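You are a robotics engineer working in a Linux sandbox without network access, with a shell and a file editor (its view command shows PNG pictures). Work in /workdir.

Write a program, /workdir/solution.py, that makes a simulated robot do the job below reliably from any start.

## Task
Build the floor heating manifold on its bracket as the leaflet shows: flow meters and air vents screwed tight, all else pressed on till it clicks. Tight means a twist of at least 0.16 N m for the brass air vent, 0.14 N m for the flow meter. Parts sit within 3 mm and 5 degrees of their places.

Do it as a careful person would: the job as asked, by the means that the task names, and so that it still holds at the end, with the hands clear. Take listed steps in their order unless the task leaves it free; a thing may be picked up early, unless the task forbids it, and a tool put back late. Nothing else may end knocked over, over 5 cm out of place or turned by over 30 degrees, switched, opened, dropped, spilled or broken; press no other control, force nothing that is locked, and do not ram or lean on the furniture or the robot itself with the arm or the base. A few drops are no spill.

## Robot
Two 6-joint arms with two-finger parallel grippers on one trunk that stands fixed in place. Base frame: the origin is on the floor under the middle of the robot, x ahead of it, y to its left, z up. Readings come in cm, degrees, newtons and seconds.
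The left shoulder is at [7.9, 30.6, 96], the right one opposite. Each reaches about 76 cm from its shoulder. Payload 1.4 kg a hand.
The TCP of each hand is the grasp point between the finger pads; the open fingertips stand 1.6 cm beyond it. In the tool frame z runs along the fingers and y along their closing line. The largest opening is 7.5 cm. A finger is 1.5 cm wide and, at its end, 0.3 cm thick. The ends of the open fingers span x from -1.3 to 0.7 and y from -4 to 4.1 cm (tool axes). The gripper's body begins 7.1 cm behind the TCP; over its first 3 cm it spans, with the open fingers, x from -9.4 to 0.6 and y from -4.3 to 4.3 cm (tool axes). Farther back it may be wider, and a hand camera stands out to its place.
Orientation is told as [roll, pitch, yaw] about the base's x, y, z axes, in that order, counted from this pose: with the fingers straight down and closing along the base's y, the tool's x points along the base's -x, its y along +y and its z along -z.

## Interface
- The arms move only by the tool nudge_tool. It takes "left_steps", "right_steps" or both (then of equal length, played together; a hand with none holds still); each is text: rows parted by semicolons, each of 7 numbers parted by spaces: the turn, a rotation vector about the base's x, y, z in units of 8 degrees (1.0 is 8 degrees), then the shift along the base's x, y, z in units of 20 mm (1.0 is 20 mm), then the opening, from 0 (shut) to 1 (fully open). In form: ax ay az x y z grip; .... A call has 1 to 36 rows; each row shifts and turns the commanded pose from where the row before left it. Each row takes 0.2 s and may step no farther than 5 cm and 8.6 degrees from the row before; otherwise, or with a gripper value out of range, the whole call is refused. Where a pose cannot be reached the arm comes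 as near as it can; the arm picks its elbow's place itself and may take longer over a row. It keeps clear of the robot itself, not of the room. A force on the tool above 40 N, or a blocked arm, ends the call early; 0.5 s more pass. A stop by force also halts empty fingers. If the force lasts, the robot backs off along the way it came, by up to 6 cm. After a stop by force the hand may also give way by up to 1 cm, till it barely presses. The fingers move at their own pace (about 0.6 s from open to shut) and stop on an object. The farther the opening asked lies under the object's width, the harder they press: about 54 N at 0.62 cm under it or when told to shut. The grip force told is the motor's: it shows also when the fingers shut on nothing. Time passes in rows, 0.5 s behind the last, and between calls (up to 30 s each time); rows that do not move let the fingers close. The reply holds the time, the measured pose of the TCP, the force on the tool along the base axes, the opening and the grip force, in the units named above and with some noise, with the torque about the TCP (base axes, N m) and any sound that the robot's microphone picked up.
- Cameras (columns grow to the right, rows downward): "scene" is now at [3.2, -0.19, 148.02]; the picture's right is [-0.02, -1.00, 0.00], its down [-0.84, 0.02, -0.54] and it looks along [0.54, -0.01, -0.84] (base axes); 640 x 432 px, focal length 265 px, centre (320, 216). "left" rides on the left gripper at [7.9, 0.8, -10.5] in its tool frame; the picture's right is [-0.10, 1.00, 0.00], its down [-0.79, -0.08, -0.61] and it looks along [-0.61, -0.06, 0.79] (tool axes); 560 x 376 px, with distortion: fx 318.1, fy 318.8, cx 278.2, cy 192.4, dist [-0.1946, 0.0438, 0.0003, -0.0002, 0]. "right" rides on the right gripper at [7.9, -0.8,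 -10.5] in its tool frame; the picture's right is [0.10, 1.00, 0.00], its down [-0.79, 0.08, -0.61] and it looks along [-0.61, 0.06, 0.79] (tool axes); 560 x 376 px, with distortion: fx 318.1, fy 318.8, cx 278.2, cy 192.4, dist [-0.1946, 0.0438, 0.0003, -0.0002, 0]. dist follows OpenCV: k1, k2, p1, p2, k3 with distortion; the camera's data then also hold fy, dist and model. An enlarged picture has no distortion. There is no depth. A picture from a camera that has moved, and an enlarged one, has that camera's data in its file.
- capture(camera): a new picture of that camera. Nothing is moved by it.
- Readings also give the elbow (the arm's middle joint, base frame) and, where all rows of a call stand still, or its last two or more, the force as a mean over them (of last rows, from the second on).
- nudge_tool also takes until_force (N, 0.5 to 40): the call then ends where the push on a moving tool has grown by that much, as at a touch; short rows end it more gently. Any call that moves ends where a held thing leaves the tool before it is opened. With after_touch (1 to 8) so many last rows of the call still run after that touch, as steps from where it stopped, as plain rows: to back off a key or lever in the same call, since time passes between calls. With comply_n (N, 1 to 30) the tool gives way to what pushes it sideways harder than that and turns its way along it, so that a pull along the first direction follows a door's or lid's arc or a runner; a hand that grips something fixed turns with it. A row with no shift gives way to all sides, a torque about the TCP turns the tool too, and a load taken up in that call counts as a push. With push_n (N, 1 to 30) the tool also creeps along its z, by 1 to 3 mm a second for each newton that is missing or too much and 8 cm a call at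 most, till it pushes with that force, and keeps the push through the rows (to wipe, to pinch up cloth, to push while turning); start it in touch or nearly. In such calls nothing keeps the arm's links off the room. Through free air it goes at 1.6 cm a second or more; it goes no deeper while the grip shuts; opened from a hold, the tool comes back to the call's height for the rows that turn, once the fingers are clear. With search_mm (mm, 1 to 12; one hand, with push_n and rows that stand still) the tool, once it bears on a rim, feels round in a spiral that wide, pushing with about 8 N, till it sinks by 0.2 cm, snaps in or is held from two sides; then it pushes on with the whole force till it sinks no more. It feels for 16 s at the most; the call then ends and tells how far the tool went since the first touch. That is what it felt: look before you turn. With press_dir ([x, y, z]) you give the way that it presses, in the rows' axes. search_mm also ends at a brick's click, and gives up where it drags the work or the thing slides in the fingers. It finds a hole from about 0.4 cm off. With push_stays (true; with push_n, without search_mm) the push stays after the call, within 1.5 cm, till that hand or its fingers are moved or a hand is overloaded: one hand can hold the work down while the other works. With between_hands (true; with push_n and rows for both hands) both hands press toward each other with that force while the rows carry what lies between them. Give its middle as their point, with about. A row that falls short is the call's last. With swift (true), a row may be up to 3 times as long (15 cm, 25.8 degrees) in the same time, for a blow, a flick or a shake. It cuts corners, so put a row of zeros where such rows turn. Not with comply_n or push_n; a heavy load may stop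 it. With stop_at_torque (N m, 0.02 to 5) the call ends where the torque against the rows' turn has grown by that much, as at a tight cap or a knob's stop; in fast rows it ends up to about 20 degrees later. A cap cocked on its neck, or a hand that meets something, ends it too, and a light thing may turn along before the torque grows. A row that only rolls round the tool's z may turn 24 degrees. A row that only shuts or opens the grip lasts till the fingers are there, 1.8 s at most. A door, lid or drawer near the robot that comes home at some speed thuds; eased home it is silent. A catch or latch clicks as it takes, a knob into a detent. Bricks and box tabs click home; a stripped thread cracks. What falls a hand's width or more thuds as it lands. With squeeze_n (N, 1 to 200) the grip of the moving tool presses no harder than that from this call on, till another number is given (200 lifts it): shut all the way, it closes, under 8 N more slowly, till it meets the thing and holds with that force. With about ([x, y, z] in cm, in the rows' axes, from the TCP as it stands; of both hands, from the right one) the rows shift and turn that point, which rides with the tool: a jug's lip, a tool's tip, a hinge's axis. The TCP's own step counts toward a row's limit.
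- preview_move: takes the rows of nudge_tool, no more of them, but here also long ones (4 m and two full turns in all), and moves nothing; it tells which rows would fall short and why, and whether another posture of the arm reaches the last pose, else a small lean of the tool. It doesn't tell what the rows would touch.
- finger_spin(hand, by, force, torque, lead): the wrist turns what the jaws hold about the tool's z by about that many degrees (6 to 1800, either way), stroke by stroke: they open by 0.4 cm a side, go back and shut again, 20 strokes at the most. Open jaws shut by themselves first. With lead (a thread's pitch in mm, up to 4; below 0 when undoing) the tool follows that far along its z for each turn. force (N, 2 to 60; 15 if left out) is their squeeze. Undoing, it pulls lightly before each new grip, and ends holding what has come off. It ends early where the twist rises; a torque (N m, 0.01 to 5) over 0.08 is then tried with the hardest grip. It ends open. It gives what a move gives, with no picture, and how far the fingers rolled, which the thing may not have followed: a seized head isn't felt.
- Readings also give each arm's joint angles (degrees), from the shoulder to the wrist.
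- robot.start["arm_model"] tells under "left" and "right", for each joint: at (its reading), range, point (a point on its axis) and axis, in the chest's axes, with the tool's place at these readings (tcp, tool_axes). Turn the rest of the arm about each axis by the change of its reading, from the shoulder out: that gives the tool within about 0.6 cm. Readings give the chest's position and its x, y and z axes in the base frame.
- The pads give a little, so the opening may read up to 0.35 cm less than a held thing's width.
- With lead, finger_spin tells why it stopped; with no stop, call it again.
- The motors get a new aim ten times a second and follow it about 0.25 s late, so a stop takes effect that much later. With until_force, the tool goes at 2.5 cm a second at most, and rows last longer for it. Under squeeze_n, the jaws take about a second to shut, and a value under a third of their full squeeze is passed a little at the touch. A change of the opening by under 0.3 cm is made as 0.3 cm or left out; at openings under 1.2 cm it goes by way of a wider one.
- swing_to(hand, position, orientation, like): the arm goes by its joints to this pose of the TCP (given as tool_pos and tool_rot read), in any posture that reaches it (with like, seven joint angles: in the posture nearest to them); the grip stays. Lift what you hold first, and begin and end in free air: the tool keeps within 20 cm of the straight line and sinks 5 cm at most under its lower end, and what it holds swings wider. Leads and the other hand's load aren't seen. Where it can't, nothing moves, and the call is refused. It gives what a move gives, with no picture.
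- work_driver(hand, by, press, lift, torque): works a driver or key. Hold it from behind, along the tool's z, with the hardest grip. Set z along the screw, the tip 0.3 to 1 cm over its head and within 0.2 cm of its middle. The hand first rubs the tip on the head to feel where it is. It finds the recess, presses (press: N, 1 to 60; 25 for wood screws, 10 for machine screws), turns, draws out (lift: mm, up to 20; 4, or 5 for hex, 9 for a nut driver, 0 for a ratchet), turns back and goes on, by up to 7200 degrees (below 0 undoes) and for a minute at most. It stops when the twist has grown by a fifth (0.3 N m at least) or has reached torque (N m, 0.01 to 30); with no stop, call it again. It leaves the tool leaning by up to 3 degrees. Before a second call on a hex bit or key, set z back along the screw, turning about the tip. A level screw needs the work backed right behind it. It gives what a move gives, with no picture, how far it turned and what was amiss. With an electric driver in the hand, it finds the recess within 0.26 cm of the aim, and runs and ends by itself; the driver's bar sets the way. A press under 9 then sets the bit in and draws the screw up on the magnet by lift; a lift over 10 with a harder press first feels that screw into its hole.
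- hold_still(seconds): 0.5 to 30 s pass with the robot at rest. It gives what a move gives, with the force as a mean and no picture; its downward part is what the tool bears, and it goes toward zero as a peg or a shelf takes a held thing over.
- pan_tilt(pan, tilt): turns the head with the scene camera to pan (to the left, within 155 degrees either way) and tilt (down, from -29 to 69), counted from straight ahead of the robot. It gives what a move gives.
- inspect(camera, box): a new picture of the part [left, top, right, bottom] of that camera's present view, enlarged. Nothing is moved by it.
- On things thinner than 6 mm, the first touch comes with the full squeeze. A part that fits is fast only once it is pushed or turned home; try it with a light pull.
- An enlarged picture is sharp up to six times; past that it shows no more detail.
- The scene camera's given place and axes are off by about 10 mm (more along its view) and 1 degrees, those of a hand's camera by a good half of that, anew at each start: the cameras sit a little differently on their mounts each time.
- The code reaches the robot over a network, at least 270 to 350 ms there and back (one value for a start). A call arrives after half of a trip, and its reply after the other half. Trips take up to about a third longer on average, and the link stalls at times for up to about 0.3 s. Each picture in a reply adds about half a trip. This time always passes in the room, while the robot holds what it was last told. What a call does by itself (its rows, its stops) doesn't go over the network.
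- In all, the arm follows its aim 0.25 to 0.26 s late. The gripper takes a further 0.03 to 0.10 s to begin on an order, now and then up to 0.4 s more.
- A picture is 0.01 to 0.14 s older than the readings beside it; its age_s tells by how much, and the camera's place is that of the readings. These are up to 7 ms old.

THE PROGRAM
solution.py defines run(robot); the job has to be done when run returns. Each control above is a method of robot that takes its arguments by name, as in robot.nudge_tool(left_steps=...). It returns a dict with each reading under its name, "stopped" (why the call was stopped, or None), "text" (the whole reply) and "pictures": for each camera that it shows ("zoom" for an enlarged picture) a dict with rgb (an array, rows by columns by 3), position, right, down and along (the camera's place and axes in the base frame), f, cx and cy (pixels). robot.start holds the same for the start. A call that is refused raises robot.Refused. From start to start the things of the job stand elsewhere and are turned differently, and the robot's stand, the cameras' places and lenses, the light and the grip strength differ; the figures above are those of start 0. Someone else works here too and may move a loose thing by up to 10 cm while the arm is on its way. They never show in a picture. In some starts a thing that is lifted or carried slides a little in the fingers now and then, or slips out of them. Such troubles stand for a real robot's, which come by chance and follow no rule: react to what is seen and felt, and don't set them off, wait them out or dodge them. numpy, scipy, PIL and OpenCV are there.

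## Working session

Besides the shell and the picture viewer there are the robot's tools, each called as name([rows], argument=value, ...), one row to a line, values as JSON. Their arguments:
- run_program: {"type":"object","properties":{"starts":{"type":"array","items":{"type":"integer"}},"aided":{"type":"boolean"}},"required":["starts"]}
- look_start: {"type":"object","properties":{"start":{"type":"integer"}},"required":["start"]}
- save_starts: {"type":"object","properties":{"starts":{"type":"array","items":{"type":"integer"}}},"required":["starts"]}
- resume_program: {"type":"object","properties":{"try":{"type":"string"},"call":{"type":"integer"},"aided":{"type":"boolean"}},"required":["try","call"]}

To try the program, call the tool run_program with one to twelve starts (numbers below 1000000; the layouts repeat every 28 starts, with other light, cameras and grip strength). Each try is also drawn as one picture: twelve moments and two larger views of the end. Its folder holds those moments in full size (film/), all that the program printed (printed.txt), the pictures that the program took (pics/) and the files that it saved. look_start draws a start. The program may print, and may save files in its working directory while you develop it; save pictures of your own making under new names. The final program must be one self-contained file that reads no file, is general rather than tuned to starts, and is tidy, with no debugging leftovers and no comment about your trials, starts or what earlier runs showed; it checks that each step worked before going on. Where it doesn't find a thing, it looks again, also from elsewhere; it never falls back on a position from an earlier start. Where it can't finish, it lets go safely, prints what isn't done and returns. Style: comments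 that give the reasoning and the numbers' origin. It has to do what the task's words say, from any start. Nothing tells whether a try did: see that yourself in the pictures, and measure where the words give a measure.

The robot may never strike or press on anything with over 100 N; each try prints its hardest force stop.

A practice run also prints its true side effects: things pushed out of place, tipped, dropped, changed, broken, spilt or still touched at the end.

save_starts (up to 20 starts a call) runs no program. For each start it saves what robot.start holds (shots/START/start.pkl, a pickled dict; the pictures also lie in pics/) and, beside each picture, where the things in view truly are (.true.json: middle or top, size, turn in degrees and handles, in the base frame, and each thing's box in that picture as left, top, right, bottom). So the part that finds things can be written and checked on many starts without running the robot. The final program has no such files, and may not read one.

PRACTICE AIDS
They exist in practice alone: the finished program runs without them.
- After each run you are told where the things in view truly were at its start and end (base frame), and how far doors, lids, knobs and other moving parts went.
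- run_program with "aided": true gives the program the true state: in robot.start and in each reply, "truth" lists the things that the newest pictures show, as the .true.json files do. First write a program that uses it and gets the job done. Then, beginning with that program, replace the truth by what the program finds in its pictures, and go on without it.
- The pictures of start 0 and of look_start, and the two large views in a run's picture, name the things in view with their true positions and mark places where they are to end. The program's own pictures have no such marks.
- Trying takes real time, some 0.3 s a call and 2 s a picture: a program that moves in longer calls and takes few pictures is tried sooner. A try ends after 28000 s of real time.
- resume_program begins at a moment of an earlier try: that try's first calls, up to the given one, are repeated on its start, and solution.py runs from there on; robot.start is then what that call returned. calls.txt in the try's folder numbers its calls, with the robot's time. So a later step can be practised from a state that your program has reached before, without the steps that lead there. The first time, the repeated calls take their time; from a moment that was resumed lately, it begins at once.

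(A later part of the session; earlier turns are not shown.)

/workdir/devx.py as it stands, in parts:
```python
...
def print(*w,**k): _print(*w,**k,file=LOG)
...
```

```bash
cd /workdir; cat src/60_fitter.py
```

```text
# ---------------------------------------------------------------- taking a part and bringing it to its place

# Heights of a part's foot over its seat: from clear up it is free of everything, at rim it stands if it misses its
# hole, below throat it is surely in, and at loose it lies before it is pressed or screwed home. Then its weight in N.
Fitting = namedtuple('Fitting', 'clear rim throat loose weight', defaults=[0.0])
FITTINGS = {
    'blue bar': Fitting(2.2, 2.2, 1.55, 0.2, 5.5),
    'red bar': Fitting(2.2, 2.2, 1.55, 0.2, 5.5),
    'flow meter': Fitting(0.8, 0.8, 0.63, 0.53),
    'air vent': Fitting(0.8, 0.8, 0.63, 0.53),
    'collar': Fitting(5.2, 3.8, 3.25, 0.0),
    'valve head': Fitting(1.15, 1.15, 0.75, 0.3),
    'blue thermometer': Fitting(2.0, 2.0, 1.55, 0.4),
    'red thermometer': Fitting(2.0, 2.0, 1.55, 0.4),
}
# The grips to turn the threaded parts by: deep enough for the pads not to roll off when they slip.
THREADED = {'flow meter': [Grip(1.0, 0.55, 2.54, 28)], 'air vent': [Grip(2.1, 0.8, 3.24, 27), Grip(3.0, 0.8, 3.24, 27)]}
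THREAD = 1080                                   # degrees from loose to home
TIGHT = 0.22                                    # N m: a good third more than is asked for the vents
WRIST_TORQUE = 4.0                              # N m; much more, and the wrist lags so far that it counts as blocked

Plan = namedtuple('Plan', 'merit arm thing grip tilt take_azimuth set_azimuth end_azimuth')
Stroke = namedtuple('Stroke', 'merit arm grip tilt first last')


def sweep_from(comfort, start):
    """The azimuth up to which the hand can turn clockwise from AZIMUTHS[start], by 120 degrees at most."""
    end = start
    while end > max(0, start - 16) and comfort[end - 1] > 0.2:
        end -= 1
    return AZIMUTHS[end]


def regripped(place, plan):
    """The place, spun about the part's axis by as much as the plan turns the part."""
    return place @ flat([0, 0, 0], plan.set_azimuth - plan.take_azimuth)


class Fitter(Surveyor):
    """The skills that the job is made of."""

    def settings(self, arm, grip, things, seat):
        """The tilts at which this arm can set one of these like things into the seat, and their rows of comforts."""
        name = things[0].name
        sets = comforts(arm, seat, grip, FITTINGS[name].clear + 1.0, self.obstacles(*things) + [Thing(name, seat)]
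                        + [thing for thing in things if not thing.stands_in(seat)])
        return TILTS[sets.any(1)], sets[sets.any(1)]

    def plans(self, arm, grip, things, seat):
        """The ways for this arm to bring one of these like things to the seat with this grip."""
        tilts, sets = self.settings(arm, grip, things, seat)
        for thing in sorted(things, key=lambda thing: norm(thing.pose[:3, 3] - arm.chain.points[0])) if len(tilts) else ():
            takes, puts = comforts(arm, thing.pose, grip, 2.5, self.obstacles(), tilts), sets
            one_heading = thing.shape.large() or thing.stands_in(seat)
            if one_heading:
                takes = puts = np.minimum(takes, sets)
            # Among equals, take the middle of what is possible; to start a thread, leave room to turn.
            takes, puts = (c + 0.2 * cv2.GaussianBlur(c, (0, 0), 1.5) * (c > 0) for c in (takes, puts))
            plans = []
            for tilt, take, put, comfort in zip(tilts, takes, puts, sets):
                ends = np.array([sweep_from(comfort, k) for k in range(len(AZIMUTHS))])
                put = put * (0.4 + 0.6 * np.minimum((AZIMUTHS - ends) / 75, 1) if thing.name in THREADED else 1)
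                if take.any() and put.any():
                    plans.append(Plan(min(take.max(), put.max()) - 0.004 * abs(tilt - 40), arm, thing, grip, tilt,
                                      AZIMUTHS[(put if one_heading else take).argmax()], AZIMUTHS[put.argmax()],
                                      ends[put.argmax()]))
            yield from sorted(plans, key=lambda plan: -plan.merit)[:1]

    def plan(self, things, seat):
        """The first way that is comfortable, or else the best one; None if there is none."""
        best = None
        for arm in sorted(self.arms.values(), key=lambda arm: norm(things[0].pose[:3, 3] - arm.chain.points[0])):
            for plan in (plan for grip in GRIPS[things[0].name] for plan in self.plans(arm, grip, things, seat)):
                if plan.merit > 0.8:
                    return plan
                if not best or plan.merit > best.merit:
                    best = plan
        return best

    def settle(self, arm, goal, point, within=0.15):
        """Goes straight to the goal; each move scatters by a millimetre, so it tries till this point is near enough."""
        for _ in range(4):
            arm.move(arm.straight(goal, 0.8))
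            miss = carry(arm.here(), point) - carry(goal, point)
            if max(norm(miss[:2]), abs(miss[2])) < within:
                return
        if norm(miss) > 0.8:
            arm.snags.append(goal)
            raise Trouble('%s arm stays %.1f cm off its aim' % (arm.side, norm(miss)))

    def grasp(self, arm, thing, grip):
        arm.hand(0, grip.squeeze)
        self.note('  width', arm.width())
        if not -0.33 < arm.width() - grip.width < 0.25:
            raise Trouble('the fingers shut to %.1f cm on the %s' % (arm.width(), thing.name))

    def take(self, plan):
        """Closes in on a part in three steps, with a look at each, and grips it."""
        self.note('plan', plan.merit, plan.arm.side, plan.thing.name, plan.thing.pose[:2, 3], lean_of(plan.thing.pose), plan.grip[:3], *plan[4:])
        arm, thing, grip = plan.arm, plan.thing, plan.grip

        def at():
            return grip_pose(thing.pose, grip, plan.take_azimuth, plan.tilt)

        self.make_way_for(arm)
        arm.opening, arm.squeeze = opening_for(grip.width), 200
        self.travel(arm, self.standoff(arm, at(), thing))
        self.locate_thing(arm, *arm.look(), thing, 0.4)
        arm.move(arm.straight(lifted(at(), 1.0), 1.5), rest=3)
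        self.locate_thing(arm, *arm.look(), thing, 0.2)
        for _ in range(3):
            self.settle(arm, at(), TOE)
            view, q = arm.look(thing)
            self.locate_thing(arm, view, q, thing, 0.2)
            miss = carry(arm.pose_at(q), TOE) - carry(at(), TOE)
            if norm(miss[:2]) < 0.25 and abs(miss[2]) < 0.17:
                break
        hold = inv(arm.pose_at(q)) @ thing.pose
        self.grasp(arm, thing, grip)
        hold[1, 3] -= carry(hold @ grip.frame, grip.height * UP)[1]         # the fingers have centred it
        arm.held, arm.hold, thing.level = thing, hold, False

    def lift(self, arm):
        arm.load, arm.held.aloft = FITTINGS[arm.held.name].weight, True
        arm.move(arm.toward(lifted(arm.here(), 2.5), 1.0), rest=0)

    def align(self, arm, seat, height):
        """Brings the held part over its seat, and looks till both the part and the hand are where they should be."""
        for _ in range(4):
            self.settle(arm, lifted(seat, height) @ inv(arm.hold), arm.hold[:3, 3])
            view, q = arm.look()
            self.check_hold(arm, view, q)
            self.locate_hand(arm, view, q)
            off = gap(arm.here() @ arm.hold, lifted(seat, height))
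            self.note('  off', off)
            if norm(off[:2]) < 0.15 and abs(off[2]) < 0.3 and norm(off[3:5]) < 1.2:
                break

    def lower(self, arm, seat, height):
        arm.follow(arm.straight(lifted(seat, height) @ inv(arm.hold), 0.4))

    def gauge(self, arm, seat):
        """How far the held part is off its seat, while it touches there."""
        view, q = arm.look()
        self.check_hold(arm, view, q)
        seen = self.see_hand(arm, view, q, give=0.2)
        off = gap((seen[0] if seen else arm.here()) @ arm.hold, seat)
        self.note('  gauge', off, 'by joints', gap(arm.here() @ arm.hold, seat)[:3], arm.force())
        return off

    def felt(self, arm, seat):
        """The seat moved sideways to where the joints feel the part in its hole: aimed there, nothing jams."""
        return pose(np.r_[gap(arm.here() @ arm.hold, seat)[:2], 0]) @ seat

    def sink(self, arm, seat, aim):
        """Lowers the held part into its hole, aiming so far beside it. If it bears on the rim, it is led round a
        spiral. Gives the seat as felt, or None if it did not go in."""
        fitting = FITTINGS[arm.held.name]
        aimed = pose(aim) @ lifted(seat, fitting.throat - 0.1)
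        self.lower(arm, aimed, 0)
        for radii in ([], 0.1 + 0.017 * np.arange(30)):
            spots = [rot([0, 0, 36 * k]) @ [radius, 0, 0] for k, radius in enumerate(radii)] + [np.zeros(3)]
            arm.follow([arm.within_reach(pose(spot) @ aimed @ inv(arm.hold)) for spot in spots], push=(0, 0, -2))
            off = self.gauge(arm, seat)
            if off[2] < fitting.throat and norm(off[:2]) < 0.45:
                for height in (fitting.loose + 0.6, fitting.loose - 0.1)[fitting.throat < fitting.loose + 0.8:]:
                    self.lower(arm, self.felt(arm, seat), height)
                return self.felt(arm, seat)

    def enter(self, arm, seat):
        """Brings the held part into its hole from above. The camera is least sure of its distance, so after a miss
        the part is lifted and aimed a little nearer or farther."""
        for shift in (0, -0.15, 0.15, -0.3, 0.3, 0):
            aim = shift * unit(arm.pose_at(arm.goal)[:3, 2] * [1, 1, 0])
            self.align(arm, pose(aim) @ seat, FITTINGS[arm.held.name].rim + 0.45)
            felt = self.sink(arm, seat, aim)
            if felt is not None:
                return felt
        raise Trouble('the %s does not go in' % arm.held.name)

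    def holds(self, arm, seat, height):
        """Whether the part stays down when the hand rises by 7 mm, which pulls with about 5 N."""
        self.lower(arm, seat, height + 0.7)
        stays = self.gauge(arm, seat)[2] < height + 0.25
        if stays:
            self.lower(arm, seat, height)
        return stays

    def start_thread(self, arm, seat, felt, angle):
        """Turns the part that lies in its hole while pushing lightly, till its thread has caught."""
        loose = FITTINGS[arm.held.name].loose
        for _ in range(3):
            turned = [felt @ flat([0, 0, loose - 0.1], a) for a in np.arange(0, angle - 1, -7.5)]
            arm.follow([arm.within_reach(T @ inv(arm.hold)) for T in turned], push=(0, 0, -4))
            if self.holds(arm, felt @ flat([0, 0, 0], angle), loose):
                arm.held.caught = True
                return
            arm.move([arm.within_reach(lifted(T, 0.9) @ inv(arm.hold)) for T in turned[::-1]])
            felt = self.enter(arm, seat)
        raise Trouble('the thread of the %s does not catch' % arm.held.name)

    def push_for(self, arm, down):
        """A push with this downward part, leant along the fingers as far as the weak wrist needs."""
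        lever = arm.chain.forward(arm.goal)[:3, 2] * 0.21       # from the wrist's pitch joint to the fingertips, m
        ahead = max(0.0, (down * norm(lever[:2]) - WRIST_TORQUE) / -lever[2])
        return np.r_[ahead * unit(lever[:2]), -down]

    def press(self, arm, seat):
        """Pushes the held part harder and harder till it clicks, but stays under the robot's force stop of 40 N.
        It is wriggled meanwhile, so that neither it nor the joints stick."""
        arm.load, home = 0.0, lifted(seat, FITTINGS[arm.held.name].loose - 0.1)
        twist = 0 if arm.held.shape.large() else 3.5
        wriggle = [arm.within_reach(nudged(home, np.r_[0, 0, 0, turn]) @ inv(arm.hold)) for turn in
                   ((1, 0, twist), (0, 1, 0), (-1, 0, -twist), (0, -1, 0), (0, 0, 0))]
        for force in range(0, 50, 5):
            arm.follow(wriggle if force > 5 else wriggle[-1:], push=self.push_for(arm, force), rest=1)
            self.note('  push', force, gap(arm.here() @ arm.hold, seat)[:3], arm.force(), arm.heard)
            if arm.clicked() or norm(arm.force()) > 32:
                break
        arm.follow(wriggle[-1:])
        if not (arm.clicked() or self.holds(arm, seat, 0.0)):
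            self.lower(arm, home, 0)
            raise Trouble('the %s does not click' % arm.held.name)
        arm.held.caught = True

    def release(self, arm, opening):
        thing, arm.held, arm.load = arm.held, None, 0.0
        arm.hand(opening)
        arm.move(arm.toward(lifted(arm.pose_at(arm.goal), 0.8), 1.0), rest=0)
        arm.move(arm.toward(self.standoff(arm, arm.pose_at(arm.goal), thing)), rest=3)

    def put(self, arm, T):
        """Sets the held part down at pose T, where it need not enter anything, and lets go."""
        thing = arm.held
        self.lift(arm)
        self.travel(arm, lifted(T, 2.5) @ inv(arm.hold))
        self.align(arm, T, 1.2)
        self.lower(arm, T, -0.1)
        thing.pose, thing.aloft = T if thing.shape.large() else spun(T), False
        self.release(arm, opening_for(arm.width()))
        self.locate_thing(arm, *arm.look(), thing, 0.6)

    def in_place(self, arm, thing):
        """Whether this hand's camera sees a thing at the bracket at its noted pose."""
        view, q = arm.look()
        self.locate_hand(arm, view, q)
        T = arm.pose_at(q)
        _, fit = refit(view, T @ arm.mount, thing.shape, thing.pose, [0.1, 0.1, 0.3, 0.5, 0.5, 0], self.covers(arm, T, thing))
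        self.note('  inspect', thing.name, fit.support, fit.count, fit.x)
        return fit.support > 0.4 and norm(fit.x[:3]) < 0.4

    def inspect(self, arm, thing):
        """Makes sure of a mounted part: from where the hand has let go of it, or else from elsewhere."""
        if not (arm and self.in_place(arm, thing)):
            arm = self.go_to_see(thing)
            if not (arm and self.in_place(arm, thing)):
                thing.caught = False
                raise Trouble('the %s is not in its place' % thing.name)

    # ---- threads: the wrist cannot roll about an upright axis this far out, so the whole hand swings round the part

    def arc(self, arm, foot, grip, tilt, first, last):
        return [arm.within_reach(grip_pose(foot, grip, azimuth, tilt))
                for azimuth in np.linspace(first, last, int(abs(last - first) / 8) + 2)[1:]]

    def best_stroke(self, thing, foot, handy):
        """The grip that allows the widest swing; the arm that is already there counts a little more."""
        strokes = []
        for arm, grip in product(self.arms.values(), THREADED[thing.name]):
            for tilt, comfort in zip(TILTS, comforts(arm, foot, grip, 0.8, self.obstacles(), looking=False)):
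                for k in np.flatnonzero(comfort > 0.2):
                    last = sweep_from(comfort, k)
                    least = comfort[(AZIMUTHS >= last) & (AZIMUTHS <= AZIMUTHS[k])].min()
                    merit = (AZIMUTHS[k] - last) * (1 + least) * (1.2 if arm is handy else 1) - 0.3 * abs(tilt - 45)
                    strokes.append(Stroke(merit, arm, grip, tilt, AZIMUTHS[k], last))
        stroke = max(strokes, key=lambda stroke: stroke.merit, default=None)
        if not stroke or stroke.first - stroke.last < 20:
            raise Trouble('no hand can turn the %s' % thing.name)
        return stroke

    def turn(self, thing, foot, stroke, last, **options):
        """Grips a part, swings round it to the azimuth last and lets go. Gives the azimuth reached, and whether
        the twist stopped the swing."""
        _, arm, grip, tilt, first, _ = stroke
        self.settle(arm, grip_pose(foot, grip, first, tilt), TOE, 0.25)
        self.grasp(arm, thing, grip)
        stopped = False
        try:
            arm.follow(self.arc(arm, foot, grip, tilt, first, last), **options)
        except Trouble as trouble:
            if 'torque' not in str(trouble):
                raise
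            stopped = True
        reached = np.degrees(np.arctan2(*(inv(foot) @ arm.here())[1::-1, 2]))
        self.note('  turned', first - reached, stopped, arm.twist(foot[:3, 3]), arm.width())
        arm.hand(opening_for(grip.width))
        return reached, stopped

    def screw(self, thing, seat, handy):
        """Turns a started thread home, till two strokes running are stopped by the twist. Gives the arm that did it."""
        foot = lifted(seat, FITTINGS[thing.name].loose / 2)
        _, arm, grip, tilt, first, last = stroke = self.best_stroke(thing, foot, handy)
        self.note('  stroke', arm.side, grip[0], tilt, first, last)
        self.make_way_for(arm)
        arm.opening = opening_for(grip.width)
        middle = (first + last) / 2
        self.travel(arm, self.standoff(arm, grip_pose(foot, grip, middle, tilt), thing))
        self.locate_hand(arm, *arm.look())
        arm.move(arm.straight(grip_pose(lifted(foot, 0.8), grip, middle, tilt), 1.5))
        self.locate_hand(arm, *arm.look())
        arm.move(self.arc(arm, lifted(foot, 0.8), grip, tilt, middle, first))
        self.locate_hand(arm, *arm.look())
        turned, stops = 0, 0
        while stops < 2:
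            if turned > 1.5 * THREAD:
                raise Trouble('the %s does not get tight' % thing.name)
            reached, stopped = self.turn(thing, foot, stroke, last, stop_at_torque=TIGHT)
            turned, stops = turned + max(first - reached, 20), stops + 1 if stopped else 0
            arm.move(self.arc(arm, foot, grip, tilt, reached, first), rest=0)
        # A stop lets the hand recoil, which may ease the thread. So the last stroke is a plain one: its squeeze
        # lets the pads slip at about 0.35 N m, twice what is asked and still gentle.
        reached, _ = self.turn(thing, foot, stroke, max(last, first - 35))
        arm.move(self.arc(arm, foot, grip, tilt, reached, middle), rest=0)
        self.release(arm, opening_for(grip.width))
        return arm
```

```bash
cd /workdir; cat src/70_job.py; cat tmp/exp_full.py; cat tmp/exp_inject.py
```

```text
# ---------------------------------------------------------------- the job

# The parts that the leaflet shows in one picture may be mounted in any order: if one kind cannot be got at, the
# other is done first, which makes room.
STAGES = (('blue bar', 'red bar'), ('flow meter', 'air vent'), ('collar',), ('valve head',), ('red thermometer', 'blue thermometer'))
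ROUNDS, TRIES = 3, 3                            # for each stage, and for each step within a round


def steps(bracket):
    """The leaflet's steps in their order, as (part, its place in words, its seat)."""
    blue, red = (bracket @ pose(RAILS[colour]) for colour in ('blue', 'red'))
    ports = list(zip(('left', 'middle', 'right'), PORTS))
    bars = (('red', red), ('blue', blue))
    return ([('blue bar', 'front rail', blue), ('red bar', 'rear rail', red)]
            + [('flow meter', word + ' socket', red @ pose([0, y, BODY + 0.1])) for word, y in ports]
            + [('air vent', word + ' bar', bar @ pose([0, VENT_PORT, BODY + 0.1])) for word, bar in bars]
            + [('collar', word + ' meter', red @ pose([0, y, BODY + 1.3])) for word, y in ports]
            + [('valve head', word + ' boss', blue @ pose([0, y, BODY + 0.45])) for word, y in ports]
            + [(word + ' thermometer', word + ' bar', bar @ pose([0, POCKET, BODY + 0.1])) for word, bar in bars])


class Job(Fitter):
    """Builds the manifold step by step; a step that goes wrong is tried again from a fresh look at the table."""

    def prepare(self):
        for arm in self.arms.values():
            self.calibrate_mount(arm)
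            self.park(arm)
        bracket = self.find_bracket()
        self.steps, self.mishap = steps(bracket), None
        for arm in self.arms.values():
            self.make_way_for(arm)
            self.calibrate(arm, bracket)
        self.survey()

    def bring(self, plan, seat):
        """Takes a part and sets it loosely into this place. Gives the seat, turned the way the part is held: as
        seen and as felt."""
        arm, thing, fitting = plan.arm, plan.thing, FITTINGS[plan.thing.name]
        self.take(plan)
        turned, arm.heard = regripped(seat, plan), ''
        if thing.stands_in(seat) and (thing.pose - seat)[2, 3] < fitting.throat:
            felt = self.felt(arm, turned)
        else:
            self.lift(arm)
            self.travel(arm, lifted(turned, fitting.clear + 1.2) @ inv(arm.hold))
            if fitting.clear > fitting.rim + 0.2:
                self.align(arm, turned, fitting.clear + 0.5)
            felt = self.enter(arm, turned)
        thing.pose, thing.aloft = lifted(seat, fitting.loose), False
        return turned, felt

    def stopovers(self, name, seat):
        """Free holes in which such a part can stand while it changes hands."""
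        kin = [other for other in FITTINGS if FITTINGS[other] == FITTINGS[name] and not SHAPES[name].large()]
        return [place for part, _, place in self.steps if part in kin and place is not seat
                and all(norm(thing.pose[:3, 3] - place[:3, 3]) > 1 for thing in self.things)]

    def relay(self, name, seat, least):
        """Where one arm cannot well reach both a part and its seat, the part is first put within the other's reach."""
        legs = []
        for place in self.stopovers(name, seat):
            first = self.plan(self.named(name), place)
            second = first and self.plan([Thing(name, lifted(place, FITTINGS[name].loose))], seat)
            if second and min(first.merit, second.merit) > least:
                legs.append((min(first.merit, second.merit), first, place))
        if legs:
            _, first, place = max(legs, key=lambda leg: leg[0])
            self.bring(first, place)
            self.release(first.arm, opening_for(first.grip.width))
        return bool(legs)

    def lays(self, thing, seat):
        """Poses in which the part could be laid down, the most promising first, each with its promise: a bar on its
        rest, another part well within the bare table near the robot, from where it can be brought to its seat."""
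        others = [other for other in self.things if other is not thing and not other.shape.slab]
        if thing.shape.large():
            # Upright is best. On its side it is best far from the bracket, with its bosses turned toward the robot.
            lays = [((0.1 + 0.001 * abs(turn) if lean else 1) + 0.005 * x,
                     rest.pose @ flat([x, 0, RIBS + BODY / 2], turn) @ pose(R=rot([0, lean, 0])) @ pose(-BODY / 2 * UP))
                    for rest, lean, x in product(self.named('rest'), FALLEN[thing.name][1], (4, 0, -4)) for turn in {0, lean / 5}]
            return sorted((lay for lay in lays if room(carry(lay[1], thing.shape.hull()), others) > 1.5), key=lambda lay: -lay[0])
        spots = {np.argmax(np.minimum(self.leeway, 6) - 0.25 * np.linalg.norm(self.bare - [41, y, TABLE], axis=1))
                 for y in range(-36, 37, 12)}
        ways = [(arm, grip, *self.settings(arm, grip, [thing], seat)) for arm in self.arms.values() for grip in GRIPS[thing.name]]
        lays = []
        for spot, lean, heading in product(self.bare[list(spots)], FALLEN[thing.name][1], range(0, 360, 30)):
            T = flat(spot, heading) @ pose(R=rot([0, lean, 0])) @ pose(-thing.shape.middle())
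            T = lifted(T, TABLE - carry(T, thing.shape.hull())[:, 2].min())
            if room(carry(T, thing.shape.hull()), self.obstacles(thing)[1:]) > 1.5:
                onward = [np.minimum(comforts(arm, T, grip, 2.5, self.obstacles(thing), tilts, [0])[:, 0], sets.max(1)).max()
                          for arm, grip, tilts, sets in ways if len(tilts)]
                # Short ways count more: the part is carried low and not near the table's edges.
                lays.append(((0.1 + min(max(onward, default=0), 0.5)) * np.exp(-norm(spot - thing.middle()) / 40), T))
        return sorted(lays, key=lambda lay: -lay[0])

    def turning(self, thing, seat):
        """The best way to pick up a fallen part and lay it down anew, as (plan, its new pose); None if there is none."""
        picks, best, tilts = [], None, np.arange(-180, 180, 5)
        for arm, grip in product(self.arms.values(), FALLEN[thing.name][0]):
            # Across its axis a part can be gripped from all round, from end to end only in one way.
            around = np.arange(-180, 180, 15) if lean_of(grip.frame) < 1 else np.zeros(1, int)
            takes = np.minimum(comforts(arm, thing.pose, grip, 2.5, self.obstacles(), tilts, around), 0.6)
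            picks += [(arm, grip, around, tilts[takes.any(1)], takes[takes.any(1)])] if takes.any() else []
        for promise, T in self.lays(thing, seat) if picks else ():
            if best and best[0].merit > 0.5 * promise:
                break
            for arm, grip, around, tilts, takes in picks:
                # A bar keeps its heading in the hand; a turned part is spun so that the closing line is level.
                sides = around if thing.shape.large() else around[around % 180 == 0]
                puts = comforts(arm, T, grip, 2.5, self.obstacles(thing), tilts, sides, looking=False)
                if thing.shape.large():
                    takes = puts = np.minimum(takes, puts)
                both = np.minimum(takes.max(1), puts.max(1)) * promise
                k = both.argmax()
                if both[k] > (best[0].merit if best else 0):
                    best = Plan(both[k], arm, thing, grip, tilts[k], around[takes[k].argmax()], sides[puts[k].argmax()], None), T
        return best

    def turn_over(self, things, seat):
        """The hand must come at a part in the same way when it takes it and when it sets it. If the part lies so
        that this cannot be, it is laid down in a better way."""
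        for thing in things:
            turning = thing.name in FALLEN and self.turning(thing, seat)
            if turning:
                self.take(turning[0])
                self.put(turning[0].arm, regripped(turning[1], turning[0]))
                return True
        return False

    def choose(self, name, seat):
        """The way to bring a part to this seat; one that stands there already comes first."""
        things = [thing for thing in self.named(name) if thing.stands_in(seat)] or self.named(name)
        if not things:
            raise Trouble('no %s is in sight' % name)
        plan = self.plan(things, seat)
        for _ in range(3):
            if plan and (plan.merit > 0.15 or things[0].stands_in(seat)):
                break
            if not (self.relay(name, seat, plan.merit + 0.1 if plan else -1)
                    or self.turn_over([thing for thing in things if not (plan and thing.level)], seat)):
                break
            plan = self.plan(things, seat)
        if not plan:
            raise Trouble('no hand can bring the %s to its place' % name)
        return plan

    def mount(self, name, seat):
        arm, thing = None, next((thing for thing in self.named(name) if thing.caught and thing.stands_in(seat)), None)
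        if not thing:
            plan = self.choose(name, seat)
            arm, thing = plan.arm, plan.thing
            turned, felt = self.bring(plan, seat)
            if name in THREADED:
                self.start_thread(arm, turned, felt, plan.end_azimuth - plan.set_azimuth)
            else:
                self.press(arm, felt)
            self.release(arm, opening_for(plan.grip.width))
        if name in THREADED:
            arm = self.screw(thing, seat, arm)
        thing.pose = seat
        self.inspect(arm, thing)
        thing.fixed = True

    def free_hands(self):
        """Sets back what a hand still holds, unless it stands in its hole, and takes both hands clear."""
        for arm in self.arms.values():
            with suppress(Trouble):
                if arm.held:
                    arm.hand(0, arm.squeeze)    # this tells if the fingers are empty
                    if arm.held.aloft:
                        self.put(arm, arm.held.pose)
            with suppress(Trouble):
                if arm.opening < 1 or self.clearance(arm, arm.here()) < 1:
                    self.release(arm, opening_for(arm.width()) if arm.opening < 1 else arm.opening)
            with suppress(Trouble):
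                self.park(arm)

    def recover(self, name, seat):
        """After a mishap the part may be anywhere, also in its hole or a neighbouring one."""
        self.things = [thing for thing in self.things if thing.name != name or thing.fixed or thing.caught or thing.level]
        for place in [seat] + self.stopovers(name, seat):
            if self.missing(name) and not any(thing.stands_in(place) and thing.name == name for thing in self.things):
                thing = self.occupant(name, place, {0.0, FITTINGS[name].loose, FITTINGS[name].rim})
                self.things += [thing] if thing else []
        self.survey(wanted=name)

    def do_step(self, name, where, seat):
        """Mounts one part, looking at the table anew after each mishap. Tells whether it is in its place."""
        for _ in range(TRIES):
            try:
                if self.mishap:
                    self.recover(*self.mishap)
                self.mishap = None
                self.mount(name, seat)
                return True
            except Trouble as trouble:
                print('%s, %s: %s' % (name, where, trouble))
                self.mishap = self.mishap or (name, seat)
                self.free_hands()
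        return False

    def build(self):
        """Does the stages in their order, up to the first that cannot be finished. Gives the steps that are left."""
        try:
            self.prepare()
        except Trouble as trouble:
            print(trouble)
            self.free_hands()
            return steps(np.eye(4))
        left = self.steps
        for stage in STAGES:
            for name in stage * ROUNDS:
                for step in [step for step in left if step[0] == name]:
                    if not self.do_step(*step):
                        break
                    left = [other for other in left if other is not step]
            if any(step[0] in stage for step in left):
                break
        self.free_hands()
        return left


def run(robot):
    left = Job(robot).build()
    print('Not done: ' + '; '.join('%s (%s)' % step[:2] for step in left) if left else 'The manifold is built.')
_do=Job.do_step
def _do_step(self,name,where,seat):
    i=[k for k,s in enumerate(self.steps) if s[2] is seat][0]
    print('=== STEP',i,name,where);t0=self.robot.t
    ok=_do(self,name,where,seat)
    print('DONE' if ok else 'FAILED',i,name,'%.0f s'%(self.robot.t-t0),tr(self,name,seat[:3,3]))
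    save(self,str(i));return ok
Job.do_step=_do_step
_prep=Job.prepare
def _prepare(self): _prep(self);save(self,'prep')
Job.prepare=_prepare
def go(robot):
    c=Job(Proxy(robot));left=c.build();say('LEFT',[s[:2] for s in left],'t',c.robot.t)
RNG=[None];ARMED=[False];SEEN=set();RATE=0.3
_travel=Cell.travel
def _travel2(self,arm,goal,rest=3):
    if ARMED[0] and arm.held:
        ARMED[0]=False;emulate_drop(self,arm,goal,RNG[0],RNG[0].choice([0,15,30]))
    _travel(self,arm,goal,rest)
Cell.travel=_travel2
_survey=Surveyor.survey
def _survey2(self,wanted=None):
    _survey(self,wanted)
    if wanted:
        print('   TRUTH',wanted,[(t['centre'],t['tilt']) for t in self.robot.truth if NAMES.get(t['name'])==wanted],'KNOWN',[(t.middle(),round(lean_of(t.pose))) for t in self.named(wanted) if not t.level],'missing',[n for n in KIT if self.missing(n)])
Surveyor.survey=_survey2
_do2=Job.do_step
def _do_step2(self,name,where,seat):
    if (name,where) not in SEEN: SEEN.add((name,where));ARMED[0]=RNG[0].random()<RATE
    return _do2(self,name,where,seat)
Job.do_step=_do_step2
def go(robot):
    c=Job(Proxy(robot));c.prepare();RNG[0]=np.random.default_rng(int(abs(c.things[-1].pose[0,3])*1000))
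    left=c.steps
    for stage in STAGES:
        for name in stage*ROUNDS:
            for step in [s for s in left if s[0]==name]:
                if name=='collar' and any(s[0]=='flow meter' and s[1].split()[0]==step[1].split()[0] for s in left): continue
                if not c.do_step(*step): break
                left=[o for o in left if o is not step]
        if any('bar' in s[0] for s in left): break
    c.free_hands();say('LEFT',[s[:2] for s in left],'t',c.robot.t)
```

```bash
cd /workdir; cat > final.py <<'E'
"""Builds the final solution.py from src (drops the development notes)."""
import ast,glob,re,sys
text=''.join(open(f).read() for f in sorted(glob.glob('src/[0-8]*.py')))
lines=text.split('\n');drop=set()
for node in ast.walk(ast.parse(text)):
    if isinstance(node,ast.Expr) and isinstance(node.value,ast.Call) and isinstance(node.value.func,ast.Attribute) and node.value.func.attr=='note':
        drop|=set(range(node.lineno-1,node.end_lineno))
    if isinstance(node,ast.FunctionDef) and node.name=='note':
        drop|=set(range(node.lineno-1,node.end_lineno+1))
out='\n'.join(l for i,l in enumerate(lines) if i not in drop)
compile(out,'solution.py','exec')
open(sys.argv[1] if len(sys.argv)>1 else 'solution.py','w').write(out)
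print(len(out.split('\n')),'lines; longest',max(map(len,out.split('\n'))),'; over 120:',sum(len(l)>120 for l in out.split('\n')))
E
python final.py; python -m pyflakes solution.py 2>&1 | head; grep -n "note" solution.py; cat devx.py; grep -rh "stopped" runs/033*/log.txt 2>/dev/null | grep -i torque | head -3; ls runs | tail -5
```

```text
2120 lines; longest 134 ; over 120: 38
python3.13: No module named pyflakes
1296:        """Learns where a loose thing is. It should be within play of its noted place, but may have been moved, and
1813:        """Whether this hand's camera sees a thing at the bracket at its noted pose."""
import pickle,time,os,sys,json
np.set_printoptions(precision=2,suppress=True,linewidth=200)
NAMES={'red flow bar':'red bar','blue return bar':'blue bar','flow meter':'flow meter','red locking collar':'collar','brass air vent':'air vent','white valve head':'valve head','red thermometer':'red thermometer','blue thermometer':'blue thermometer'}
def said(t): return [l for l in t.split('\n') if l and not l.startswith(('left_','right_','chest','head','time','stops so','hardest press'))]
class Proxy:
    def __init__(s,robot,n=0): s.rb=robot;s.n=n;s.start=robot.start;s.Refused=robot.Refused;s.truth=[];s.t=0
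    def __getattr__(s,k):
        if k.startswith('__') or k=='rb': raise AttributeError(k)
        def f(**kw):
            s.n+=1;r=getattr(s.rb,k)(**kw)
            if 'truth' in r and k in('capture','inspect'): s.truth=r['truth']
            s.t=r.get('time',s.t)
            if k=='nudge_tool' and said(r['text']):
                print('   [%d] SAID'%s.n,said(r['text']))
                if any(w in r['text'] for w in('out of reach','limit at','blocked','leant')): print('[%d 0] state'%s.n,*[(x,r[x]) for x in r if x.startswith([y for y in kw if y.endswith('steps')][0][:4]) and x[-4:] in('gles','_pos','orce')])
            return r
        return f
    def __getstate__(s): return dict(n=s.n,t=s.t,truth=[])
LOG=open('log.txt','a',buffering=1) if os.path.basename(os.getcwd())!='workdir' or __name__!='lib' else None
_print=print
def print(*w,**k): _print(*w,**k,file=LOG)
def say(*w): print(*w);_print(*w)
def _note(self,*w): print('[%d %.0f]'%(self.robot.n,self.robot.t),*[round(float(x),2) if isinstance(x,(float,np.floating)) else x for x in w])
Cell.note=_note
def _ns():
    import types;m=types.ModuleType('devns');m.__dict__.update(globals());sys.modules['devns']=m
    for v in list(globals().values()):
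        if isinstance(v,type) and v.__module__ in('<run_path>','devns','__main__'): v.__module__='devns'
class _P(pickle.Pickler):
    def persistent_id(s,o):
        if isinstance(o,np.ndarray) and o.nbytes>100000:
            import hashlib;k='blob_%s.npy'%hashlib.md5(np.ascontiguousarray(o).tobytes()).hexdigest()[:12]
            if not os.path.exists(k): np.save(k,o.astype(np.float16) if o.dtype==np.float32 else o)
            return k
def save(c,tag):
    for s in getattr(c,'first_shots',None) or (): s.colours=s.grain=s.fresh=s.view.rgb=None
    _ns();_P(open('ck_%s.pkl'%tag,'wb')).dump(c);print('CHECKPOINT',tag,c.robot.n)
def restore(robot,path):
    _ns();u=pickle.Unpickler.__new__(_U);u.__init__(open('/workdir/runs/'+path,'rb'));u.dir=os.path.dirname('/workdir/runs/'+path)
    c=u.load();c.robot.__dict__.update(rb=robot,start=robot.start,Refused=robot.Refused);return c
class _U(pickle.Unpickler):
    def persistent_load(s,k):
        a=np.load(s.dir+'/'+k);return a.astype(np.float32) if a.dtype==np.float16 else a
def show(a,tag):
    r=a.reply;k=a.side;T=a.here()
    print('[%d %.0f]'%(a.robot.n,r['time']),tag,'err',gap(T,a.pose_at(a.goal)),'p',T[:3,3],'F',a.force(),r[k+'_torque'],r[k+'_gripper_width'],r[k+'_finger_force'])
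def truth(c,name,near=None):
    ts=[t for t in c.robot.truth if NAMES.get(t['name'])==name]
    if near is not None: ts=sorted(ts,key=lambda t:norm(np.array(t['centre'])-near))[:1]
    print('   TRUTH',name,*['%s yaw %s tilt %s z %s;'%(t['centre'],t['yaw'],t['tilt'],t['foot_top_z']) for t in ts])
def hzoom(c,arm,P,k=3):
    v=arm.robot.start['pictures'][arm.side] if 0 else None
    p=carry(inv(arm.here()@arm.mount),P);u,w=278+300*p[0]/p[2],192+300*p[1]/p[2];a,b=280/k,188/k
    u=np.clip(u,a,560-a);w=np.clip(w,b,376-b)
    return c.robot.inspect(camera=arm.side,box=[int(u-a),int(w-b),int(u+a),int(w+b)])
def up(T,h): return nudged(T,[0,0,h,0,0,0])
def err(a,goal,tag=''):
    T=a.here();print('[%d %.0f]'%(a.robot.n,a.reply['time']),tag,'off',gap(T,goal),'F',a.force(),a.reply[a.side+'_torque'],a.width(),'bias',a.bias)

LOOKS=[]
_see=Cell.see_hand
def _see_hand(self,arm,view,q,give=0.0):
    r=_see(self,arm,view,q,give)
    LOOKS.append(dict(call=self.robot.n,side=arm.side,q=q,way=arm.way.copy(),aim=arm.aim.copy(),trail=list(getattr(arm,'trail',[]))[-6:],load=arm.load,give=give,seen=r,T=arm.pose_at(q),mount=arm.mount,width=arm.width(),
        held=arm.held and (arm.held.name,arm.hold.copy()),force=arm.force(),things=[(t.name,t.pose.copy(),t.fixed) for t in self.things if t is not arm.held],truth=self.robot.truth))
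    return r
Cell.see_hand=_see_hand
_send=Arm.send
def _send2(self,aims,rest=0,**o):
    try: _send(self,aims,rest,**o)
    finally: self.trail=(getattr(self,'trail',[])+[self.joints()])[-8:]
Arm.send=_send2
def dump(): pickle.dump(LOOKS,open('looks.pkl','wb'))
def tr(c,name,near):
    ts=sorted([t for t in c.robot.truth if NAMES.get(t['name'])==name],key=lambda t:norm(np.array(t['centre'])-near))[:1]
    return ' '.join('%s t%s z%s'%(t['centre'][:2],t['tilt'],t['foot_top_z'][0]) for t in ts)
class Seq:
    def __init__(s,v): s.v=list(v)
    def __truediv__(s,o): return s.v.pop(0)/o
def emulate_drop(c,arm,goal,rng,tumble=None):
    """lets go early in the travel, the hand tipped a little so that the part tumbles"""
    path=c.route(arm,goal);k=min(int(rng.integers(3,9)),len(path)-2);path=path[:k+2]
    tumble=rng.choice([0,15,30,45]) if tumble is None else tumble
    if arm.held.shape.large(): tumble=min(tumble,15)
    ax=unit(np.r_[rng.normal(size=2),0])
    for sgn in (1,-1,0):
        try:
            p2=[arm.within_reach(nudged(lifted(arm.pose_at(q),1.0*abs(sgn)*min(i/k,1)),np.r_[0,0,0,sgn*tumble*ax*min(i/k,1)])) for i,q in enumerate(path)]
            if sgn==0 or all(c.clearance(arm,arm.pose_at(q))>0.3 for q in p2[1:]): break
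        except Trouble: pass
    w=min(arm.width()+2,7.5);name=arm.held.name
    aims=[q+arm.bias for q in p2]
    n=0;T=arm.chain.forward(arm.aim);ops=[]
    for i,a in enumerate(aims):
        st=gap(arm.chain.forward(a),T);T=arm.chain.forward(a);ops+=[0 if i<k-1 else w]*(int(max(norm(st[:3])/4.9,norm(st[3:])/8.5))+1)
    print('EMULATED DROP',name,'from',(arm.pose_at(p2[k])@arm.hold)[:3,3],'tumble',sgn*tumble)
    arm.opening=Seq(ops+[w]*9);arm.goal=p2[-1]
    try: arm.send(aims,rest=3)
    except Trouble as t: print('   (',t,')')
    arm.load=0.0;arm.opening=w
    arm.hand(0,arm.squeeze)
    raise Trouble('%s arm stopped: the held thing left the tool (emulated)'%arm.side)
def run(robot):
    try: go(robot)
    finally: dump()
   [180] SAID ['stopped in row 12 (left hand): the torque grew by the amount asked; the commanded pose is now the measured one']
   [186] SAID ['stopped in row 5 (left hand): the torque grew by the amount asked; the commanded pose is now the measured one']
   [293] SAID ['stopped in row 8 (right hand): the torque grew by the amount asked; the commanded pose is now the measured one']
044_start4
045_start12
045_start28
045_start4
045_start9
```

run_program(starts=[0])

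```text
start 0: the program ran to its end; ended at 1800 s after 853 calls; force stops 0; side effects: none; picture: runs/046_start0/film.png
truly, at the start (base frame, cm): red flow bar middle [49.3, 28.2, 78.3], turned 23.0 degrees; blue return bar middle [52.4, 20.8, 78.3], turned 23.0 degrees; flow meter middle [68.7, -28.8, 78.6], turned -97.0 degrees; flow meter middle [68.0, -34.7, 78.6], turned -97.0 degrees; flow meter middle [67.2, -40.7, 78.6], turned -97.0 degrees; red locking collar middle [45.2, 4.8, 74.9], turned -81.0 degrees; red locking collar middle [41.5, -7.4, 74.9], turned -108.0 degrees; red locking collar middle [44.7, -14.5, 74.9], turned -66.0 degrees; brass air vent middle [62.7, -28.1, 78.3], turned -97.0 degrees; brass air vent middle [61.3, -40.0, 78.3], turned -97.0 degrees; white valve head middle [44.8, -20.9, 76.7], turned -63.0 degrees; white valve head middle [46.9, -34.9, 76.7], turned -100.0 degrees; white valve head middle [43.7, -44.6, 76.7], turned -88.0 degrees; red thermometer middle [56.2, -27.3, 75.8], turned -97.0 degrees; blue thermometer middle [54.8, -39.2, 75.8], turned -97.0 degrees; bar rest middle [51.5, 24.8, 75.3], turned -67.0 degrees
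truly, at the end (base frame, cm): red flow bar middle [62.5, -5.8, 84.3], turned -90.0 degrees; blue return bar middle [52.5, -5.8, 80.3], turned -90.0 degrees; flow meter middle [62.5, -12.0, 89.0], turned -71.0 degrees; flow meter middle [62.5, -6.5, 89.0], turned -55.0 degrees; flow meter middle [62.5, -1.0, 89.0], turned -62.0 degrees; red locking collar middle [62.5, -12.0, 87.9], turned -83.0 degrees; red locking collar middle [62.5, -6.5, 87.9], turned -95.0 degrees; red locking collar middle [62.5, -1.0, 87.9], turned -8.0 degrees; brass air vent middle [52.6, -18.3, 84.7], turned -76.0 degrees; brass air vent middle [62.5, -18.3, 88.7], turned -82.0 degrees; white valve head middle [52.5, -1.0, 84.8], turned -11.0 degrees; white valve head middle [52.5, -12.0, 84.8], turned -101.0 degrees; white valve head middle [52.5, -6.5, 84.8], turned -88.0 degrees; red thermometer middle [62.5, 5.3, 87.5], turned -118.0 degrees; blue thermometer middle [52.4, 5.3, 83.5], turned -60.0 degrees; bar rest middle [51.5, 24.8, 75.3], turned -67.0 degrees
The manifold is built.
```

View /workdir/runs/046_start0/film.png

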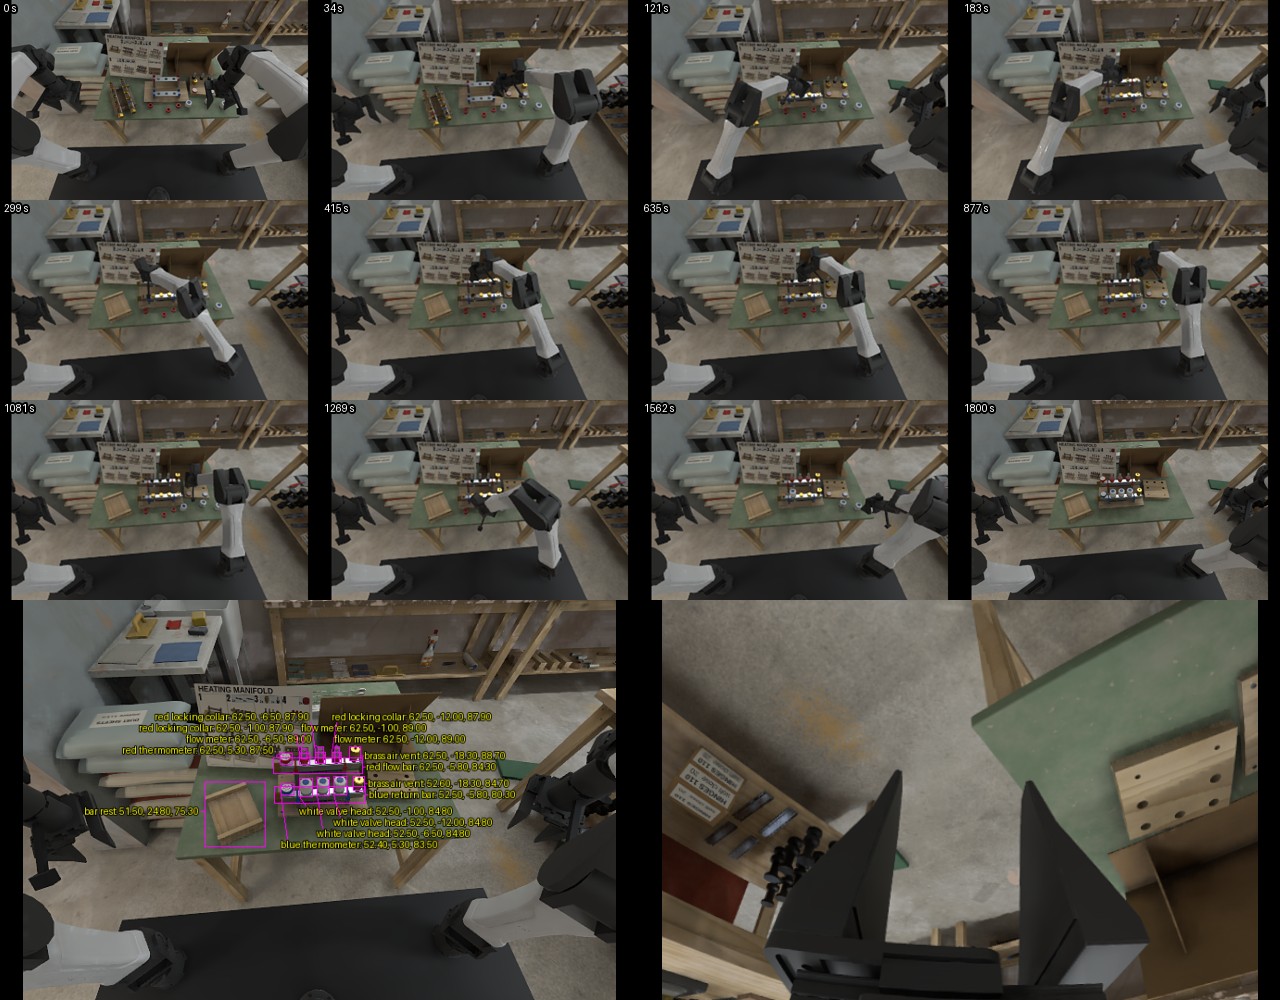

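```bash
cd /workdir; cp solution.py tmp/solution_046.py; cp -r src tmp/src_046; cat t65.py; cat t64.py; cat sm.sh sec.sh; diff tmp/src_045/25_models.py src/25_models.py
```

```text
from lib import *
from collections import defaultdict
import types,os
exec(open(sys.argv[2]).read() if len(sys.argv)>2 else '')
C=[c for c in pickle.load(open('tmp/carries.pkl','rb')) if any(k in c[0]['name'] for k in sys.argv[1].split(','))]
def one(c):
    cell=Cell.__new__(Cell);arm=types.SimpleNamespace(hold=c[0]['before'],held=Thing(c[0]['name'],np.eye(4)),mount=c[0]['mount']);out=[];notes=[]
    cell.note=lambda *w:notes.append(w)
    for r in c:
        cell.things=[Thing(n,P) for n,P,f in r['things']]
        for t,(n,P,f) in zip(cell.things,r['things']): t.fixed=f
        arm.width=lambda:r['width'];arm.pose_at=lambda q:r['T'];h0=arm.hold
        cell.check_hold(arm,View(load(r['file'])),None)
        P=r['T']@arm.hold;H=rot([0,0,np.degrees(np.arctan2(r['T'][1,2],r['T'][0,2]))]);ln=lambda P:abs(min(lean_of(P),180-lean_of(P))-min(r['tilt'],180-r['tilt']))
        out.append((r,H.T@(carry(P,arm.held.shape.middle())-r['true']),ln(P),notes[-1],ln(r['T']@h0),H.T@(carry(r['T']@h0,arm.held.shape.middle())-r['true'])))
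    return out
from multiprocessing import Pool
with Pool(2) as p: R=p.map(one,C)
E=defaultdict(list)
for o in sum(R,[]): E[o[0]['name']].append(o)
for n,os_ in E.items():
    e=np.array([o[1] for o in os_]);t=np.array([o[2] for o in os_])
    print(n,len(e),'slid',sum(o[3][3]=='SLID' for o in os_),'sup %.2f'%np.median([o[3][1] for o in os_]),'med',np.median(e,0),'mad',1.48*np.median(abs(e-np.median(e,0)),0),'|e|>.3:',(np.linalg.norm(e,axis=1)>.3).sum(),'tilt>2:',(t>2).sum(),'>3:',(t>3).sum())
    if os.environ.get('V'):
        for o in os_:
            if o[3][3]=='SLID': print('   ',o[0]['run'][1:3]+'.'+o[0]['run'][9:],o[0]['call'],'g' if o[0]['give'] else 'a','%.2f %.2f'%o[3][1:3],o[3][4][[0,2,4]],'tilt err %.1f->%.1f'%(o[4],o[2]),'pos %.2f->%.2f'%(norm(o[5]),norm(o[1])))
# carries with truth -> tmp/carries.pkl
from lib import *
import re
N={'red bar':'red flow bar','blue bar':'blue return bar','collar':'red locking collar','air vent':'brass air vent','valve head':'white valve head'}
C=[]
for d in sorted(glob.glob('runs/03[37]_start*')+glob.glob('runs/04[56]_start*')):
    run=d[5:]
    try: L=pickle.load(open(d+'/looks.pkl','rb'))
    except Exception: continue
    cs=[t['centre'] for l in L[30:] for t in l['truth'] if t['name']=='blue return bar' and t['yaw']==-90]
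    if not cs: continue
    log=open(d+'/log.txt').read()
    X={int(m[1]):np.array(m[2].split(),float) for m in re.finditer(r'\[(\d+) \d+\] +held \S+ \S+ SLID \[(.*?)\]',log)}
    H={int(m[1]) for m in re.finditer(r'\[(\d+) \d+\] +held ',log)};G=[int(m[1]) for m in re.finditer(r'\[(\d+) \d+\] +width ',log)]
    x0,y0=np.median(cs,0)[:2];x0=47.5 if x0<50 else 52.5;y0=-6.5 if y0<-4 else -1.5;m=picmap(run);by={}
    for l in L:
        if not l['held'] or not l['seen'] or l['call'] not in m or l['call'] not in H: continue
        name,hold=l['held'];W=pose([x0,y0,74])@inv(l['things'][0][1])
        T=W@l['seen'][0];mid=carry(T@hold,SHAPES[name].middle())
        ts=sorted([t for t in l['truth'] if t['name']==N.get(name,name)],key=lambda t:norm(np.array(t['centre'])-mid))[:1]
        if ts and norm(np.array(ts[0]['centre'])-mid)<2.2:
            x=X.get(l['call'],np.zeros(6));before=inv(nudged(np.eye(4),x,TOE))@hold
            by.setdefault(max(g for g in G if g<l['call']),[]).append(dict(run=run,call=l['call'],file=m[l['call']],name=name,before=before,T=T,true=np.array(ts[0]['centre']),tilt=ts[0]['tilt'],mount=l['mount'],width=l['width'],give=l['give'],things=[(n,W@Q,f) for n,Q,f in l['things']]))
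    C+=list(by.values())
pickle.dump(C,open('tmp/carries.pkl','wb'));print(len(C),sum(map(len,C)))
#!/bin/bash
# sm.sh run  -> troubles and failed steps of all starts of a run
for d in /workdir/runs/$1_start*; do echo "## $(basename $d) $(grep -c ^DONE $d/log.txt) done"; grep -vE '^\[[0-9]+ [0-9]+\]|^CHECK|^DONE|PRESS|TRUTH|^=== |SAID \[.heard|torque grew|^ +\[[01]\., |^LEFT|SAID \[.hardest|SAID.*left the tool' $d/log.txt | uniq -c | sed -E 's/; the commanded pose is now the measured one//; s/^ +1 //' | cut -c1-${2:-170}; done
#!/bin/bash
# sec.sh run_folder step [n] [w] -> printed lines of one step
awk -v k="$2" '/^=== STEP/{p=($3==k)} p' /workdir/runs/$1/log.txt | grep -vE " found |^ +\[0\., [01]\., [01]\., 0\.\],$" | sed -E 's/Grip\(height=([0-9.]+).*/G\1/; s/  +/ /g; s/\[ /[/g' | cut -c1-${4:-140} | head -${3:-80}
138,140c138,140
<         [(0.75, 0), (0.75, 0.8), (1.27, 0.8), (1.27, 2.48), (1.18, 2.6), (0.8, 2.6), (0.8, 6.3), (0.68, 6.4)],
<         (0, 2, 3, 4, 5, 7), [('black', 1.27, 1.3, SIDE), ('black', 1.27, 2.1, SIDE), ('black', 1.05, 2.6, TOP),
<                              ('grey', 0.8, 4.5, SIDE), ('grey', 0.8, 5.7, SIDE), ('brass', 0.35, 0, UNDER)]),
---
>         [(0.78, 0), (0.78, 0.8), (1.27, 0.8), (1.27, 2.48), (1.18, 2.58), (0.8, 2.58), (0.8, 6.22), (0.58, 6.42)], (0, 2, 5),
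>         [('black', 1.27, 1.3, SIDE), ('black', 1.27, 2.1, SIDE), ('black', 1.05, 2.6, TOP),
>          ('grey', 0.8, 4.5, SIDE), ('grey', 0.8, 5.7, SIDE), ('brass', 0.35, 0, UNDER)], rounded=(3, 4, 6, 7)),
142,146c142,148
<         [(0.75, 0), (0.75, 0.8), (1.2, 0.8), (1.2, 1.8), (1.62, 1.8), (1.62, 4.8), (1.44, 5.0), (0.37, 5.0), (0.37, 5.8)],
<         (0, 4, 5, 6, 7, 8), [('brass', 1.62, 2.3, SIDE), ('brass', 1.62, 3.3, SIDE), ('brass', 1.62, 4.3, SIDE),
<                              ('brass', 1.4, 1.8, UNDER), ('brass', 1.1, 5.0, TOP)]),
<     'collar': turned_shape([(1.6, 0), (1.6, 1.77)], (0, 1),
<                            [('red', 1.6, 0.5, SIDE), ('red', 1.22, 1.8, TOP), ('red', 1.45, 0, UNDER)], [(0.83, 1.8), (1.33, 0)]),
---
>         [(0.78, 0), (0.78, 0.8), (1.21, 0.8), (1.21, 1.8), (1.6, 1.8), (1.65, 1.94), (1.65, 4.8), (1.44, 5.0),
>          (0.4, 5.0), (0.4, 5.77)], (0, 8, 9),
>         [('brass', 1.65, 2.3, SIDE), ('brass', 1.65, 3.3, SIDE), ('brass', 1.65, 4.3, SIDE),
>          ('brass', 1.4, 1.8, UNDER), ('brass', 1.1, 5.0, TOP)], rounded=(4, 5, 6, 7)),
>     'collar': turned_shape(
>         [(1.68, 0.02), (1.68, 1.45), (1.65, 1.45), (1.65, 1.79)], (0, 1, 3),
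>         [('red', 1.68, 0.5, SIDE), ('red', 1.22, 1.8, TOP), ('red', 1.45, 0, UNDER)], [(0.78, 1.8), (1.33, 0)]),
148,150c150,152
<         [(1.95, 0), (1.95, 1.29), (2.0, 1.29), (2.0, 4.78), (1.8, 4.98), (1.04, 4.98), (1.04, 5.4)], (0, 2, 3, 4, 5, 6),
<         [('white', 2.0, 2.0, SIDE), ('white', 2.0, 3.2, SIDE), ('white', 2.0, 4.4, SIDE), ('white', 1.5, 5.0, TOP),
<          ('blue', 0.6, 5.4, TOP)], [(1.42, 0)]),
---
>         [(1.95, 0.03), (1.95, 1.29), (2.02, 1.29), (2.02, 4.78), (1.78, 5.02), (1.04, 5.02), (1.04, 5.37)], (0, 2, 5, 6),
>         [('white', 2.02, 2.0, SIDE), ('white', 2.02, 3.2, SIDE), ('white', 2.02, 4.4, SIDE), ('white', 1.5, 5.02, TOP),
>          ('blue', 0.6, 5.4, TOP)], [(1.42, 0)], rounded=(3, 4)),
```

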